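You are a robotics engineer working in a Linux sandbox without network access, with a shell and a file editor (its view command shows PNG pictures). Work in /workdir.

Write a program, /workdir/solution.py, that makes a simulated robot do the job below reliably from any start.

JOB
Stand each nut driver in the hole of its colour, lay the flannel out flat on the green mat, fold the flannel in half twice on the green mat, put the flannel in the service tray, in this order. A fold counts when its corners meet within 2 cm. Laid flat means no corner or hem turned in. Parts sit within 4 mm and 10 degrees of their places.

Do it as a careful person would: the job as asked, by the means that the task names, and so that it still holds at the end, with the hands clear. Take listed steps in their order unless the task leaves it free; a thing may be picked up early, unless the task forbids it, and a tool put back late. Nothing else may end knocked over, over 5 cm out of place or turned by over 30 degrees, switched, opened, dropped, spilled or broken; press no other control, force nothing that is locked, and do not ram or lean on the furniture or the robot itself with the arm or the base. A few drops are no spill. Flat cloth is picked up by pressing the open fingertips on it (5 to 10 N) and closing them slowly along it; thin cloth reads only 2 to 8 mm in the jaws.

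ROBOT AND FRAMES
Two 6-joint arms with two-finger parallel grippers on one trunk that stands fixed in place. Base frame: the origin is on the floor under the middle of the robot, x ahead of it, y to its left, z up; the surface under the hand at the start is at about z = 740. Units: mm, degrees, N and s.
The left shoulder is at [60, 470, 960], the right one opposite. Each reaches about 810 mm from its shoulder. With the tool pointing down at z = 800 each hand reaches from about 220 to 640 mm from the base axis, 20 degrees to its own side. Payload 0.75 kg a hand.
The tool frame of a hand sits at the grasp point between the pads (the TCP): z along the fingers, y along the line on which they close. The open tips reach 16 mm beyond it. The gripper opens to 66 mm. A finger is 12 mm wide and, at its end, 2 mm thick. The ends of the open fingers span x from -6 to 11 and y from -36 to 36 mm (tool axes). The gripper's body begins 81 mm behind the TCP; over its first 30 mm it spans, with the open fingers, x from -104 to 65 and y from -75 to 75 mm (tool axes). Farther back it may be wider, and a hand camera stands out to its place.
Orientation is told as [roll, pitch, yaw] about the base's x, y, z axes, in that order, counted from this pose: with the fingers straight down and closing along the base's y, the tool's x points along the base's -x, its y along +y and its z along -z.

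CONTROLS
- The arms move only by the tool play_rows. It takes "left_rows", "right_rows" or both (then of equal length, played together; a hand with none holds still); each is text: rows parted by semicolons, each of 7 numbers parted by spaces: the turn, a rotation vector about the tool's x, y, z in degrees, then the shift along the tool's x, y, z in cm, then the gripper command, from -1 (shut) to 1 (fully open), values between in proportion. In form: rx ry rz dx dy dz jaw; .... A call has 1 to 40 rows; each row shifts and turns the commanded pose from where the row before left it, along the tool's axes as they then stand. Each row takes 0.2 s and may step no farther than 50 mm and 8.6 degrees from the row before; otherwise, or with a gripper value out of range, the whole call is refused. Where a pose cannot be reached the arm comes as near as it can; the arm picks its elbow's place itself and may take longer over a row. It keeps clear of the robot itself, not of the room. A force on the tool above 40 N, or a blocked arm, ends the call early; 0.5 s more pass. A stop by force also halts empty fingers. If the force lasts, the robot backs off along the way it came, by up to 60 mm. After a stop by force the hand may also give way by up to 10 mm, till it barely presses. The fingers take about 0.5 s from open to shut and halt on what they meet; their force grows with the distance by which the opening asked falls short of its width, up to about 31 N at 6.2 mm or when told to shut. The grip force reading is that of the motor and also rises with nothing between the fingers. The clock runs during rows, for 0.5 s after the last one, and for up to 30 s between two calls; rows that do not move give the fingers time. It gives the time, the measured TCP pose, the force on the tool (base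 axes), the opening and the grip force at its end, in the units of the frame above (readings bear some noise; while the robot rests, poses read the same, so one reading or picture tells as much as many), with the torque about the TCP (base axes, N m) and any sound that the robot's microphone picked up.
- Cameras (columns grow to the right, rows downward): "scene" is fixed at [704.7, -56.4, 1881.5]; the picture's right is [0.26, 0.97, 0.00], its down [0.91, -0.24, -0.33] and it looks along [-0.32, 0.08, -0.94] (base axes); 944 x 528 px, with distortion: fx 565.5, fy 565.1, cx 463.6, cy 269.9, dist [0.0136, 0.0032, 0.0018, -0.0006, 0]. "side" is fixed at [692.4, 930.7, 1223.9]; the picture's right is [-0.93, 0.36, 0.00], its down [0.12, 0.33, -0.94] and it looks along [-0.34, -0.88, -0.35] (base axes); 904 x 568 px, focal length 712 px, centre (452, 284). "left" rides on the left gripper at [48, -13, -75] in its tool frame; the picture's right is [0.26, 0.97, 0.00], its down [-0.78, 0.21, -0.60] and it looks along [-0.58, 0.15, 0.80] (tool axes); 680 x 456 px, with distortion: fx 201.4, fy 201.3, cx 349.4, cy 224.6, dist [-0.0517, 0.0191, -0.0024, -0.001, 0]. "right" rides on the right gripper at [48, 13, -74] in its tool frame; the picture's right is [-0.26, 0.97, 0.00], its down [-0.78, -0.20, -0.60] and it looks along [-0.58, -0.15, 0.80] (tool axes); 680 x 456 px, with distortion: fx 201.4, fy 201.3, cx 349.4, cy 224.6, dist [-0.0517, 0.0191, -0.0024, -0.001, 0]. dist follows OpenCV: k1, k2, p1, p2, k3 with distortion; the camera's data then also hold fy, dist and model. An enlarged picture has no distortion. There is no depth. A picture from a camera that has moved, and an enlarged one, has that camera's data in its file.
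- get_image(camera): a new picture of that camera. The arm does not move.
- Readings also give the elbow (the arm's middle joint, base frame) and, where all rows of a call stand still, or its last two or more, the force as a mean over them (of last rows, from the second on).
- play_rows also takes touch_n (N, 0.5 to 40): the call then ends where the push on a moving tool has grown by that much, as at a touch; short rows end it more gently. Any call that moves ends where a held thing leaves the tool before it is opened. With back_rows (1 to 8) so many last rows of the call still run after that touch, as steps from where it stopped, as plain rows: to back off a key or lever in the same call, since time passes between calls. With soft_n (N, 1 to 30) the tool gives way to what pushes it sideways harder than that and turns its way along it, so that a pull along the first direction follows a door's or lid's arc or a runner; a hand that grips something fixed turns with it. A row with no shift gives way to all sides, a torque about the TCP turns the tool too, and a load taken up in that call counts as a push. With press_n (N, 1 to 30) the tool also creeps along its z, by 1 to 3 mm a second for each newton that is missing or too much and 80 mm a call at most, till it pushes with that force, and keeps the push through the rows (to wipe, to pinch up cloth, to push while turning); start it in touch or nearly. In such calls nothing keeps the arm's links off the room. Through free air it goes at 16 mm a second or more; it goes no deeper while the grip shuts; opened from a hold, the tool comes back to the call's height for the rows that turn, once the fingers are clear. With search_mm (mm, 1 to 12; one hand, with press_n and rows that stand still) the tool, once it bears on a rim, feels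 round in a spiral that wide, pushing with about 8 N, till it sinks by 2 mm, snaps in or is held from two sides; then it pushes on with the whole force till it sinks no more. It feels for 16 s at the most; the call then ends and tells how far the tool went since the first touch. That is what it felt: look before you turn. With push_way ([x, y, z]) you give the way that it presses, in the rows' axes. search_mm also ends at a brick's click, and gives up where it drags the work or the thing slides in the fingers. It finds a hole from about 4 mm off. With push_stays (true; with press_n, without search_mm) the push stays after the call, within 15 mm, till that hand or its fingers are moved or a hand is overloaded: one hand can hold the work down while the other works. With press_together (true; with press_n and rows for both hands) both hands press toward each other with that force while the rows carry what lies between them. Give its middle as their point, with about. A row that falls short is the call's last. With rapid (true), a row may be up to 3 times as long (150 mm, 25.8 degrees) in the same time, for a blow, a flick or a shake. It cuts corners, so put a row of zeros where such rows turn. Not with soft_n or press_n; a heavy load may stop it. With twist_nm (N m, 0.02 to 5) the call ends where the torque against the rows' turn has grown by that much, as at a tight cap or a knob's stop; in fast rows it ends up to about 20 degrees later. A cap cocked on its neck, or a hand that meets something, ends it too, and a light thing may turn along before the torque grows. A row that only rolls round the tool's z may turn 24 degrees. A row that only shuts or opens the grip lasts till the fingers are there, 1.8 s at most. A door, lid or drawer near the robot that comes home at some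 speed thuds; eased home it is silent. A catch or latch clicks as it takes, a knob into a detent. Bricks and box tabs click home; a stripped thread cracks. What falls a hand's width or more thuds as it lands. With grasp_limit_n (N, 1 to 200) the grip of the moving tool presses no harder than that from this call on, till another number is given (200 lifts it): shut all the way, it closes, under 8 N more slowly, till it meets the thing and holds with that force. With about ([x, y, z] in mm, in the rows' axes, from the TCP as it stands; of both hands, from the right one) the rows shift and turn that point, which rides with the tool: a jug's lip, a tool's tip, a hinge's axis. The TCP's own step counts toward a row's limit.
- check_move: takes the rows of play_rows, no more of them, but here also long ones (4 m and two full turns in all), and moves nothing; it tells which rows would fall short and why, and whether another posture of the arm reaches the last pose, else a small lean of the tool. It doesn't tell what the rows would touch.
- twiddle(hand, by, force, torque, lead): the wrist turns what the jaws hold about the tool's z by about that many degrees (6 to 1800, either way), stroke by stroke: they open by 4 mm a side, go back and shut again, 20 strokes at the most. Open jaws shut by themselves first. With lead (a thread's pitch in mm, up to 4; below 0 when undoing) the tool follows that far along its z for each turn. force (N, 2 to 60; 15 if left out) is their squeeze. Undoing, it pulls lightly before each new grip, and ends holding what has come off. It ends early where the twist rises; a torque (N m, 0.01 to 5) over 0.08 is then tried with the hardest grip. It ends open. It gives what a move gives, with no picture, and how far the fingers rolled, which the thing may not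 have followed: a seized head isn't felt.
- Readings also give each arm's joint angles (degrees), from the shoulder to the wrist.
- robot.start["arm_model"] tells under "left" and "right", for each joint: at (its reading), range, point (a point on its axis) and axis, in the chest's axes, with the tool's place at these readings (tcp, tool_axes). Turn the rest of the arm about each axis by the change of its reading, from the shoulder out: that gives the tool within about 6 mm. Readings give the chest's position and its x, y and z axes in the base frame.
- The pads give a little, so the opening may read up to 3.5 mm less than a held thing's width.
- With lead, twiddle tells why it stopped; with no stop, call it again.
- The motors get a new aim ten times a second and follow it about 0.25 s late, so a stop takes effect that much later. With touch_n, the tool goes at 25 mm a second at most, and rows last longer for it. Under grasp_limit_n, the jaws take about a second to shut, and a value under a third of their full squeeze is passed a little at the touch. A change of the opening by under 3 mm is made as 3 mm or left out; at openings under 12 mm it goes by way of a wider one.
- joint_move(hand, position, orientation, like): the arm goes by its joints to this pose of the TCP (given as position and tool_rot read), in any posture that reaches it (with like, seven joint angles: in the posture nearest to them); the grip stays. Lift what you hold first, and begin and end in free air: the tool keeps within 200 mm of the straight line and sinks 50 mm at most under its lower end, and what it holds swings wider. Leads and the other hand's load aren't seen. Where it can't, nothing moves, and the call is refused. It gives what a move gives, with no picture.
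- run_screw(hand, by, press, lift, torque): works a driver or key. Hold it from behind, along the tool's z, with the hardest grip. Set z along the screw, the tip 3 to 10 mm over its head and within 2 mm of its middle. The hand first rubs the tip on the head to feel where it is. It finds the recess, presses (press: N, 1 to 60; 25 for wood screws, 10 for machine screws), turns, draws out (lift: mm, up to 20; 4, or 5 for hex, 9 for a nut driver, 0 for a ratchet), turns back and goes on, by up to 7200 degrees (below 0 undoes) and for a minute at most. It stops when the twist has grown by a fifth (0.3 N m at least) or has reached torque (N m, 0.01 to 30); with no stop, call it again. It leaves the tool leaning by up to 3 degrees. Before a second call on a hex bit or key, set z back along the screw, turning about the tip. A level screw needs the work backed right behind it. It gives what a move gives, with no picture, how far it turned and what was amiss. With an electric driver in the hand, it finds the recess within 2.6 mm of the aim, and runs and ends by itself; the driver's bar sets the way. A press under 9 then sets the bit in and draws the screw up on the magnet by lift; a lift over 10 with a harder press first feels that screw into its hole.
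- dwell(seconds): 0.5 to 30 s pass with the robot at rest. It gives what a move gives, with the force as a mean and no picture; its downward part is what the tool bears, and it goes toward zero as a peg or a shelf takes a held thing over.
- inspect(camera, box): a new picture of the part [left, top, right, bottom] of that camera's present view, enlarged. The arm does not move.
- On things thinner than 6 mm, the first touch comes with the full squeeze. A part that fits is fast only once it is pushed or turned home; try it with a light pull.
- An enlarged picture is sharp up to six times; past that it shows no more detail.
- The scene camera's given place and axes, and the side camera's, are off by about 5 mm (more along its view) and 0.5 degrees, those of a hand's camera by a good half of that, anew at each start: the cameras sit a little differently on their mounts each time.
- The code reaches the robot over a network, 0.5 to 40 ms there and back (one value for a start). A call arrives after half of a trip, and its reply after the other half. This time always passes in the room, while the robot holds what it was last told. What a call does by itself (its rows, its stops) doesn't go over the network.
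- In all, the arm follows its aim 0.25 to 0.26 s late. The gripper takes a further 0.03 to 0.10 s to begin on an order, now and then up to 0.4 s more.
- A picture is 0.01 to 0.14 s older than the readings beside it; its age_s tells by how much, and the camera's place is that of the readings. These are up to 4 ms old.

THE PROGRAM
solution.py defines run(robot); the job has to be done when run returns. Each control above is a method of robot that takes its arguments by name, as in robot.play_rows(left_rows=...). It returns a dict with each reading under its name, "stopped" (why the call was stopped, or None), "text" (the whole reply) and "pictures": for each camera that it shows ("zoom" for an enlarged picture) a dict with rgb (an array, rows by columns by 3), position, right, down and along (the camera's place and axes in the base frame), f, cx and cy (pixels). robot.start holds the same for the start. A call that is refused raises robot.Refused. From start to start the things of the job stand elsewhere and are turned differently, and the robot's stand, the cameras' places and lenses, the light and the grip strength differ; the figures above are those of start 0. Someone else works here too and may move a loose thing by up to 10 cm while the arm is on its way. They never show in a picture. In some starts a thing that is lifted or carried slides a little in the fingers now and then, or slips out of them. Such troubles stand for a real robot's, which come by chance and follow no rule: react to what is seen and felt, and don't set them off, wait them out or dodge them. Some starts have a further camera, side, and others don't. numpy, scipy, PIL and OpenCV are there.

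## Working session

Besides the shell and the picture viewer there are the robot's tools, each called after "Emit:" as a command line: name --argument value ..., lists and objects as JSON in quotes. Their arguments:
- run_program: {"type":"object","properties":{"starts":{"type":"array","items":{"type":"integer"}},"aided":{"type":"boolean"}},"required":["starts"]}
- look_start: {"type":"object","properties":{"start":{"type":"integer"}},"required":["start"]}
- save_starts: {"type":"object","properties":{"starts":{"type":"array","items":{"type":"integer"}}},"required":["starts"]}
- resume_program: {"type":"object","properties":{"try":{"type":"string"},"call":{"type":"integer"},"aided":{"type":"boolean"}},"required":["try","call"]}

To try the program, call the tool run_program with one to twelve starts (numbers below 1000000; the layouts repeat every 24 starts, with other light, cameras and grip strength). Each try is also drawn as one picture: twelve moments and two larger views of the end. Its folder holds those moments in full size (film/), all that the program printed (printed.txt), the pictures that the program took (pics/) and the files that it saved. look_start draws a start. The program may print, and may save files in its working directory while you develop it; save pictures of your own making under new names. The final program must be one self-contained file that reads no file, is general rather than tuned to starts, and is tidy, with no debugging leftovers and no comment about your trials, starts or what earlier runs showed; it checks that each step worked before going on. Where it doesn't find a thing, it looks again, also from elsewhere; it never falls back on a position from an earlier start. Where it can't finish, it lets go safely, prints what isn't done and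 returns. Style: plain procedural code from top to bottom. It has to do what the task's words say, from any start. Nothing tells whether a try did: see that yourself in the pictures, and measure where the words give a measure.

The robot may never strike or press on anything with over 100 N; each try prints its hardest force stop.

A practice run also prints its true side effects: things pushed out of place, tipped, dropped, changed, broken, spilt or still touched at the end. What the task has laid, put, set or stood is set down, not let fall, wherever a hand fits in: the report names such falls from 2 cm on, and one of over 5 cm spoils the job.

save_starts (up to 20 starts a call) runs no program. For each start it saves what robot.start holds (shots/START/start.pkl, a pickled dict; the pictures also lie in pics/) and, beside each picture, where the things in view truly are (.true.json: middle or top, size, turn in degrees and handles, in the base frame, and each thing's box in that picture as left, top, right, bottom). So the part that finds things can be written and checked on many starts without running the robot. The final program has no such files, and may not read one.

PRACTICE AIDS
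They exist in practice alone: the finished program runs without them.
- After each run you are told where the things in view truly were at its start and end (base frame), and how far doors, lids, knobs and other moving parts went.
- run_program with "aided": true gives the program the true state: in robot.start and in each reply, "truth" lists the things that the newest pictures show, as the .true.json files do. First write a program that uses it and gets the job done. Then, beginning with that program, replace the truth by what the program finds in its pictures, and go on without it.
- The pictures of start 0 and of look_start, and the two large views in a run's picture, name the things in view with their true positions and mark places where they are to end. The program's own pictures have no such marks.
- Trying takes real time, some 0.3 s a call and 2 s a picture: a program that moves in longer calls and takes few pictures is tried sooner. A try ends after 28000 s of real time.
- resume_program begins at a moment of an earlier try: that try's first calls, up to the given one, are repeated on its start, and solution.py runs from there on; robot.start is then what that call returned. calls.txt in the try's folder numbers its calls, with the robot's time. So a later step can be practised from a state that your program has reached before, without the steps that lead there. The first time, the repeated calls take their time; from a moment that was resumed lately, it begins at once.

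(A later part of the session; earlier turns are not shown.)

View /workdir/dev/v.jpg

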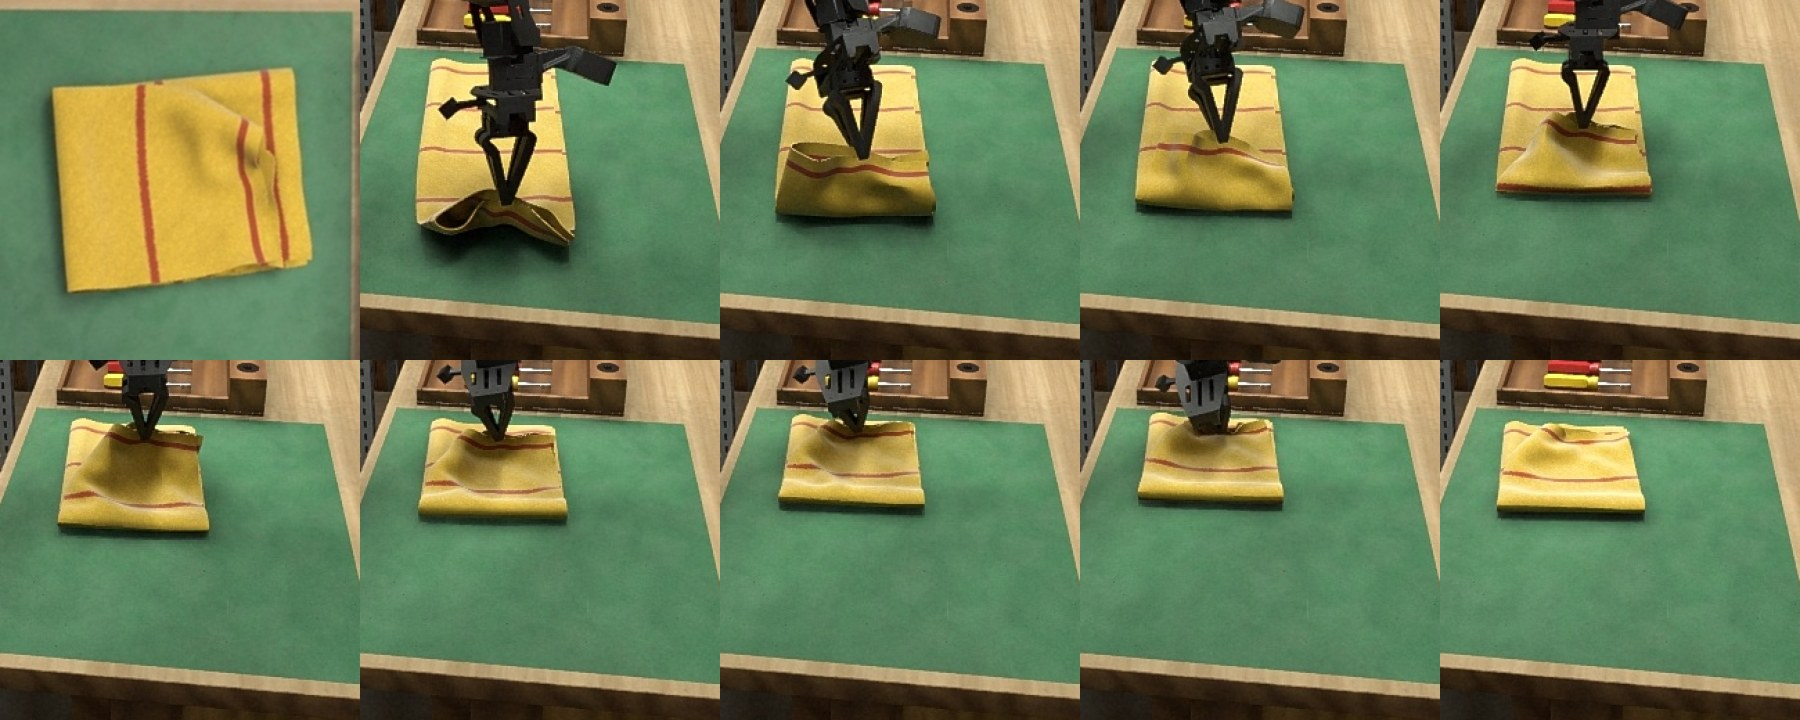

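```bash
cd /workdir; wc -l src/*.py; cat src/l_folding.py; cat src/k_spreading.py
```

```text
   192 src/a_geometry.py
   115 src/b_cameras.py
   229 src/c_landmarks.py
   287 src/d_motion.py
    67 src/e_survey.py
   221 src/f_drivers.py
   172 src/g_standing.py
   139 src/h_cloth_sight.py
    66 src/i_hanging_sight.py
   226 src/j_cloth_moves.py
   264 src/k_spreading.py
    66 src/l_folding.py
    53 src/y_dev.py
  2097 total
# ---------------------------------------------------------------- folding the flannel

def far_corners():
    """The two corners, left and right, of the far edge that still lies on the mat."""
    cloth = cloth_on_table()
    describe(cloth)  # DEV
    true = [corner.place for corner in cloth.corners if corner.likeness > 0.5] if cloth else []
    pairs = [(a, b) for a in true for b in true if a[1] > b[1] and abs(length(a - b) - LONG_SIDE) < 20
             and min(a[0], b[0]) > cloth.outline[:, 0].max() - 60]
    if not pairs:
        raise Mishap("the far edge of the flannel is not to be seen")
    return np.array(max(pairs, key=lambda pair: pair[0][0] + pair[1][0]))


def fold_lengthwise(cloth, pair):
    """Lift the near edge, draw the flannel within reach, and carry that edge over to the far one."""
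    back = np.clip(farthest_left(20, home_corner()[1] - 17) - 190, -245, -220)
    span = lift_edge(cloth, pair, [back, to_frame(S.mat, pair[0].place)[1] - 20], SHORT_SIDE / 2 - 8)
    for short, height in ((90, 100), (40, 52)):
        corners = far_corners()
        way = heading(corners[1] - corners[0])
        left = corners.mean(0) - span / 2 * direction(way) - FLAP * direction(way + 90)
        log("far corners", corners.ravel(), "left", left)  # DEV
        glide([abreast(left - short * direction(way + 90), span, height, way)], step=14)
        snap()  # DEV
    lay_edge(abreast(left, span, 0, way), way + 90, TABLE_Z + 2)


def lower_end(end, way):
    """How far the strip's left end now lies beyond a place, as the right hand's camera sees it."""
    cloth = cloth_in(take_picture("right"), end, 130, TABLE_Z + 4)
    local = to_frame(np.r_[end, way], cloth.outline) if cloth else np.zeros((0, 2))
    beyond = local[(local[:, 0] > -30) & (np.abs(local[:, 1] - 42) < 20), 0]
    log("lower end", len(beyond), beyond.size and np.percentile(beyond, [10, 50, 90]))  # DEV
    return np.median(beyond) if len(beyond) > 10 and np.std(beyond) < 4 else 0.0


# The second fold's course: how far along the strip, how high, how far tipped forward and how far turned.
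ROLL_OVER = ((30, 45, 28, 10), (75, 68, 48, 18), (120, 58, 48, 12), (170, 40, 22, 0), (230, 36, 10, 0))


def fold_crosswise(strip, inset=78.0, course=ROLL_OVER):
    """With the right hand, roll both layers of the strip's right end over to its left end, low enough that no corner droops."""
    near_left, near_right, far_right, far_left = four_corners(strip)
    start, way = far_right + inset * unit(near_right - far_right), heading(far_left + near_left - far_right - near_right)
    plan = plan_sweep("right", start, way, 10.0)
    if not plan or not sweep(plan, strip):
        raise Mishap("the right hand could not take the end of the strip")
    end = far_left + inset * unit(near_left - far_left)

    def roll(place, along, height, tilt, turn=0.0):
        axes = tipped(tool_axes(plan.yaw + turn), way + turn + 180, tilt)
        carry({"right": line("right", S.goal["right"], above_mat(place + along * direction(way), height), axes, step=14)})
        snap()  # DEV

    for station in course:
        roll(start + FLAP * direction(way), *station)
    for short in (60, 20, 16, 14, 12, 10):
        roll(end, -FLAP - short, 36 if short > 20 else 30, 10)
        slid = lower_end(end, way)
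        end = end + slid * direction(way)
        if short <= 20 and slid < 3:
            break
    roll(end, -FLAP, 14, 10)
    follow({"right": line("right", S.goal["right"], aimed_at("right")[0] + 14 * UP, count=4)}, [16, 32, 48, 64])
    draw_off({"right": 60 * UP}, 15)


# ---------------------------------------------------------------- spreading the flannel
# Hung from a corner, the flannel has a stretch of its far hem level, next to the far end of a long edge.
# Stretched between these two, it hangs flat, with the other long edge free.

HANGING_Z = 1390.0
HANG = SHORT_SIDE - 24  # from the fingertips down to the free edge, held by a long edge
FLAP = 21.0  # how far a held edge lies beyond the fingertips when it is put down


def take_corner(cloth):
    """With the right hand, pinch the flannel where it looks most like a true corner."""
    failed = []
    for _ in range(5):
        plans = []
        for corner in cloth.corners + [SimpleNamespace(place=cloth.middle, likeness=-0.5)]:
            plan = plan_pinch("right", cloth, corner.place, failed)
            if plan:
                plans.append((corner.likeness + length(corner.place - cloth.middle) / 800 - plan.cost / 100, plan))
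        if not plans:
            break
        log("take worth %.2f cost %.0f" % (max(w for w, _ in plans), max(plans, key=lambda rated: rated[0])[1].cost))  # DEV
        plan = max(plans, key=lambda rated: rated[0])[1]
        if pinch(plan, cloth, 75.0 if cloth.share < 0.35 else 35.0):
            return
        cloth, failed = look_at_cloth(), failed + [plan.yaw]
    raise Mishap("the right hand could not pinch the flannel")


def hanging_spot():
    """A spot well inside the mat over which both hands can work."""
    local = np.stack(np.mgrid[-110:1:10, -110:201:10], -1).reshape(-1, 2)
    spots = from_frame(S.mat, local)
    return spots[np.argmin(distance_from("right", spots) + 3 * (distance_from("left", spots) - 720).clip(0)
                           + 2 * (330 - spots[:, 0]).clip(0) + (local - [-20, 0]) ** 2 @ [0.01, 0.004])]


def pointing(hand, place, lean, twist):
    """The posture at a place with the fingers leaning away from the shoulder, or None."""
    options = postures(hand, place, tool_axes(bearing(hand, place), lean) @ about_z(-twist), TIP, 1)
    return next((q for q in options if abs(q[3]) < 90 and q[2] > 28), None)


def roll_to(hand, angle):
    """Turn the wrist's last joint, and let the flannel come to rest."""
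    q = np.r_[S.goal[hand][:5], angle]
    carry({hand: list(np.linspace(S.goal[hand], q, int(abs(angle - S.goal[hand][5]) / 8) + 2)) + [q] * 4})


def sight_hem(stands, steepest):
    """Look from both stands of the left hand for the best spot on a level hem; None unless it is seen twice."""
    top, cameras, found = now_at("right")[0], [take_picture("left")], None
    facing = bearing("left", top)
    for _ in range(4):
        stands.reverse()
        follow({"left": line("left", S.goal["left"], *tool_pose("left", stands[0], TIP), step=20) + [stands[0]]})
        cameras.append(take_picture("left"))
        spots = [spot for spot in hem_spots(sorted(cameras[-2:], key=lambda camera: camera["position"][2]), top, facing)
                 if spot.slope < steepest and abs(spot.slant) < 35 and spot.contrast > 0.4 and 285 < spot.depth < 395]
        before, found = found, min(spots, key=lambda spot: spot.depth + spot.slope + 0.2 * abs(spot.slant), default=None)
        if found is None:
            return None
        log("hem", found.place, "depth %.0f slope %.0f slant %.0f contrast %.1f" % (found.depth, found.slope, found.slant, found.contrast))  # DEV
        if before and min(length(spot.place - before.place) for spot in spots) < 5:
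            return found
    return None


def grip_hem(spot):
    """From below, get the left hand's fingers round a hanging hem and shut them; returns whether they hold it."""
    forward = at_height(direction(bearing("left", spot.place)), 0)
    options = (pointing("left", spot.place + 8 * (forward + UP), lean, 90) for lean in range(135, 109, -5))
    q = next((q for q in options if q is not None), None)
    if q is None:
        return False
    place, axes = tool_pose("left", q, TIP)
    before = line("left", q, place - 65 * axes[:, 2])[-1]
    follow({"left": swing("left", S.goal["left"], before)}, 44.0)
    settle(["left"], 2.0)
    move("left", place, axes, step=14)
    set_opening(["left"], 0.0, 3)
    move("left", place - 45 * forward, step=14)
    log("HELD hem", holds_cloth("left"), width("left"), "lean %.0f" % np.degrees(np.arccos(-axes[2, 2]))); snap(); take_picture("left")  # DEV
    return holds_cloth("left")


def catch_hem():
    """Hang the flannel from the right hand and turn it till the left hand can take its level hem."""
    spot = hanging_spot()
    top, facing = at_height(spot, HANGING_Z), bearing("left", spot)
    roll = 160.0 * np.sign(S.goal["right"][5])
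    glide([{"right": above_mat(aimed_at("right")[0], 200)}, {"right": top}], {"right": bearing("right", spot) - 0.9 * roll})
    stands = [pointing("left", at_height(spot - 200 * direction(facing), HANGING_Z - depth), 97, 0) for depth in (400, 350)]
    travel("left", stands[0], FULLY_OPEN, 930)
    settle(["left"], 4.0)
    for turn, share in enumerate(np.r_[1:-1.1:-0.25, -0.6:1.1:0.4]):
        roll_to("right", share * roll)
        hem = sight_hem(stands, 12 if turn < 9 else 22)
        if hem and grip_hem(hem):
            return True
        if hem:
            move("left", aimed_at("left")[0] - at_height(50 * direction(facing), 30), opening=FULLY_OPEN)
            follow({"left": swing("left", S.goal["left"], stands[0])})
    snap()  # DEV
    return False


def trail_out():
    """Draw the flannel that hangs from the right hand along the mat, so that its lowest corner lies bare."""
    park(["left"], mat_corners(10))
    start, end = from_frame(S.mat, [[-20, 130], [-40, -170]])
    start = end + unit(start - end) * min(300, 300 - (distance_from("right", start) - 640))
    glide([{"right": above_mat(start, 500)}, {"right": above_mat(0.8 * start + 0.2 * end, 420)}, {"right": above_mat(end, 130)}])
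    let_go(["right"])


def farthest_left(height, side):
    """How far along the mat the left hand can carry the flannel at a height."""
    xs = np.arange(-200.0, 241.0, 4.0)
    reached = distance_from("left", from_frame(S.mat, np.c_[xs, np.full(len(xs), side)])) < reach_at("left", height)
    return xs[reached].max(initial=xs[0])


def home_corner():
    """Where on the mat the flannel's near left corner is to lie: the nearer the left shoulder, the farther the mat is."""
    far = np.clip((distance_from("left", S.mat) - 840) / 100, 0, 1)
    return np.array([max(-168 - 20 * far, 247 - S.mat[0]), 205 + 18 * far])


def slanted(left_x, right_x, span, height, side):
    """A station with the hands a span apart, each at its own distance along the mat."""
    slant = np.degrees(np.arcsin(np.clip((right_x - left_x) / span, -0.6, 0.6)))
    return abreast(from_frame(S.mat, [left_x, side]), span, height, S.mat[2] - 90 + slant)


def lay_away(span):
    """Lay the flannel that hangs roughly by a long edge down away from the robot, so that its free edge lies nearest."""
    near, side = home_corner() + [12, span - 382]
    near = max(near, 285 - S.mat[0])
    while farthest_left(130, side) < near + 140:
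        side += 5
    left = min(190.0, farthest_left(130, side) - near)
    stations = [slanted(near + x, near + x + lead, span, height, side)
                for x, lead, height in ((-20, 0, 365), (-20, 0, 335), (35, 0, 235), (left, min(50, 190 - left), 270 - left))]
    glide(stations, step=18)
    let_go(HANDS)


def open_up(cloth):
    """Get a long edge of the flannel to lie straight on the near side of the mat."""
    take_corner(cloth)
    if not catch_hem():
        return trail_out()
    end = abreast(from_frame(S.mat, [-100, home_corner()[1] - 35]), 290, 390)
    halfway = {hand: (aimed_at(hand)[0] + end[hand]) / 2 for hand in HANDS}
    halfway["right"] += 60 * unit(halfway["right"] - halfway["left"])
    glide([halfway, end])
    lay_away(stretch() - 6)


def along_long_edge(corner, place):
    """Whether the long edge that starts at this corner leads toward a place."""
    return corner.likeness > 0.5 and abs(wrap(corner.long - heading(place - corner.place))) < 25


def plan_hem_grip(hand, corner):
    """How to take a corner by its long edge."""
    return plan_sweep(hand, corner.place + 17 * direction(corner.long), 2 * corner.inward - corner.long, 4.5)


def straight_long_edge(cloth):
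    """The corners, left and right, of the nearest long edge that lies straight and bare, or None."""
    true = [corner for corner in cloth.corners if corner.likeness > 0.6]
    pairs = [(a, b) for a in true for b in true if a.place[1] > b.place[1] + 300 and cloth.share > 0.42
             and length(a.place - b.place) > LONG_SIDE - 35 and along_long_edge(a, b.place) and along_long_edge(b, a.place)
             and free_edge(cloth, a.place, b.place)]
    return min(pairs, key=lambda pair: pair[0].place[0] + pair[1].place[0], default=None)


def in_reach(pair):
    return all(plan_hem_grip(hand, corner) for hand, corner in zip(HANDS, pair))


def take_hem(hand, cloth, corner):
    """Take a corner by its long edge; returns the hand's yaw against that edge."""
    for _ in range(4):
        cloth = cloth or look_at_cloth([hand])
        corner = min(cloth.corners, key=lambda seen: length(seen.place - corner.place))
        plan = corner.likeness > 0.4 and plan_hem_grip(hand, corner)
        if not plan:
            break
        if sweep(plan, cloth):
            return plan.yaw - corner.long
        cloth = None
    raise Mishap("the %s hand could not take the hem" % hand)


def lift_edge(cloth, pair, place, height):
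    """Take a long edge by its corners and stretch it in the air along the mat; returns the span of the hands."""
    yaws = {"left": take_hem("left", cloth, pair[0]) + S.mat[2] - 90}
    yaws["right"] = take_hem("right", None, pair[1]) + S.mat[2] + 90
    hang_up(from_frame(S.mat, place), height, yaws)
    return stretch()


def lay_out(cloth, pair):
    """Lay the flannel flat toward the robot. Where the left arm is too short, its free edge is fed out along the mat."""
    near, side = home_corner() + [FLAP, -22]
    span = lift_edge(cloth, pair, [-70, side], HANG + 50)
    station = lambda x, height: abreast(from_frame(S.mat, [x, side]), span, height)
    far = min(near + HANG + 25, farthest_left(HANG + 10, side))
    glide([station(far, HANG + 40)])
    glide([station(far, HANG + 20), station(far - 45, HANG - 25)], step=18)
    snap()  # DEV
    glide([station(far - 46, far - 46 - near), station(near + 55, 58)], step=18)
    snap()  # DEV
    lay_edge(station(near, 0), S.mat[2] + 180)


def slide(cloth, shift):
    """Press two fingertips on the flannel near its leading edge and slide it along the mat."""
    spots = cloth.middle + np.arange(260, 0, -5)[:, None] * unit(shift)
    plans = (low_pose(hand, [spot, spot + shift], bearing(hand, spot + shift))
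             for spot in spots[value_at(cloth, cloth.depth, spots) > 30] for hand in HANDS[::-1])
    plan = next(filter(None, plans), None)
    log("slide", shift, plan and (plan.hand, plan.spot, plan.lean))  # DEV
    if plan and hover(plan, cloth, PINCH_OPENING, 15.0):
        hand = plan.hand
        move(hand, above_mat(plan.spot, 2), step=7)
        path = line(hand, S.goal[hand], above_mat(plan.spot + shift, 2), step=8)
        follow({hand: [S.goal[hand]] * 2 + path}, press_n=3.0, push_way=list(plan.axes.T @ -UP))
        draw_off({hand: 50 * UP}, 12)


def spread_flannel():
    """Get the flannel flat on the mat, a long edge toward the robot; returns how it lies, and that edge's corners."""
    slides = 0
    for _ in range(20):
        cloth = look_at_cloth()
        save_state("round%d" % S.count)  # DEV
        if S.last["t"] > getattr(S, "limit", 1e9): break  # DEV
        try:
            pair, corners = straight_long_edge(cloth), flat_corners(cloth)
            on_mat = corners is not None and np.all(np.abs(to_frame(S.mat, corners)) < MAT_HALF + 1)
            if pair and on_mat and in_reach(pair):
                return cloth, pair
            if pair and (corners is not None or not in_reach(pair)) and pair[0].place[0] < cloth.middle[0] and slides < 2:
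                slides += 1
                local = to_frame(S.mat, cloth.outline)
                shift = np.maximum(home_corner() - to_frame(S.mat, pair[0].place), 2 - MAT_HALF - local.min(0))
                slide(cloth, from_frame(S.mat, shift) - S.mat[:2])
                continue
            slides = 0
            if pair and in_reach(pair):
                lay_out(cloth, pair)
            else:
                open_up(cloth)
        except Mishap as mishap:
            log("MISHAP", mishap)  # DEV
            put_down()
    raise Trouble("the flannel could not be laid flat")
```

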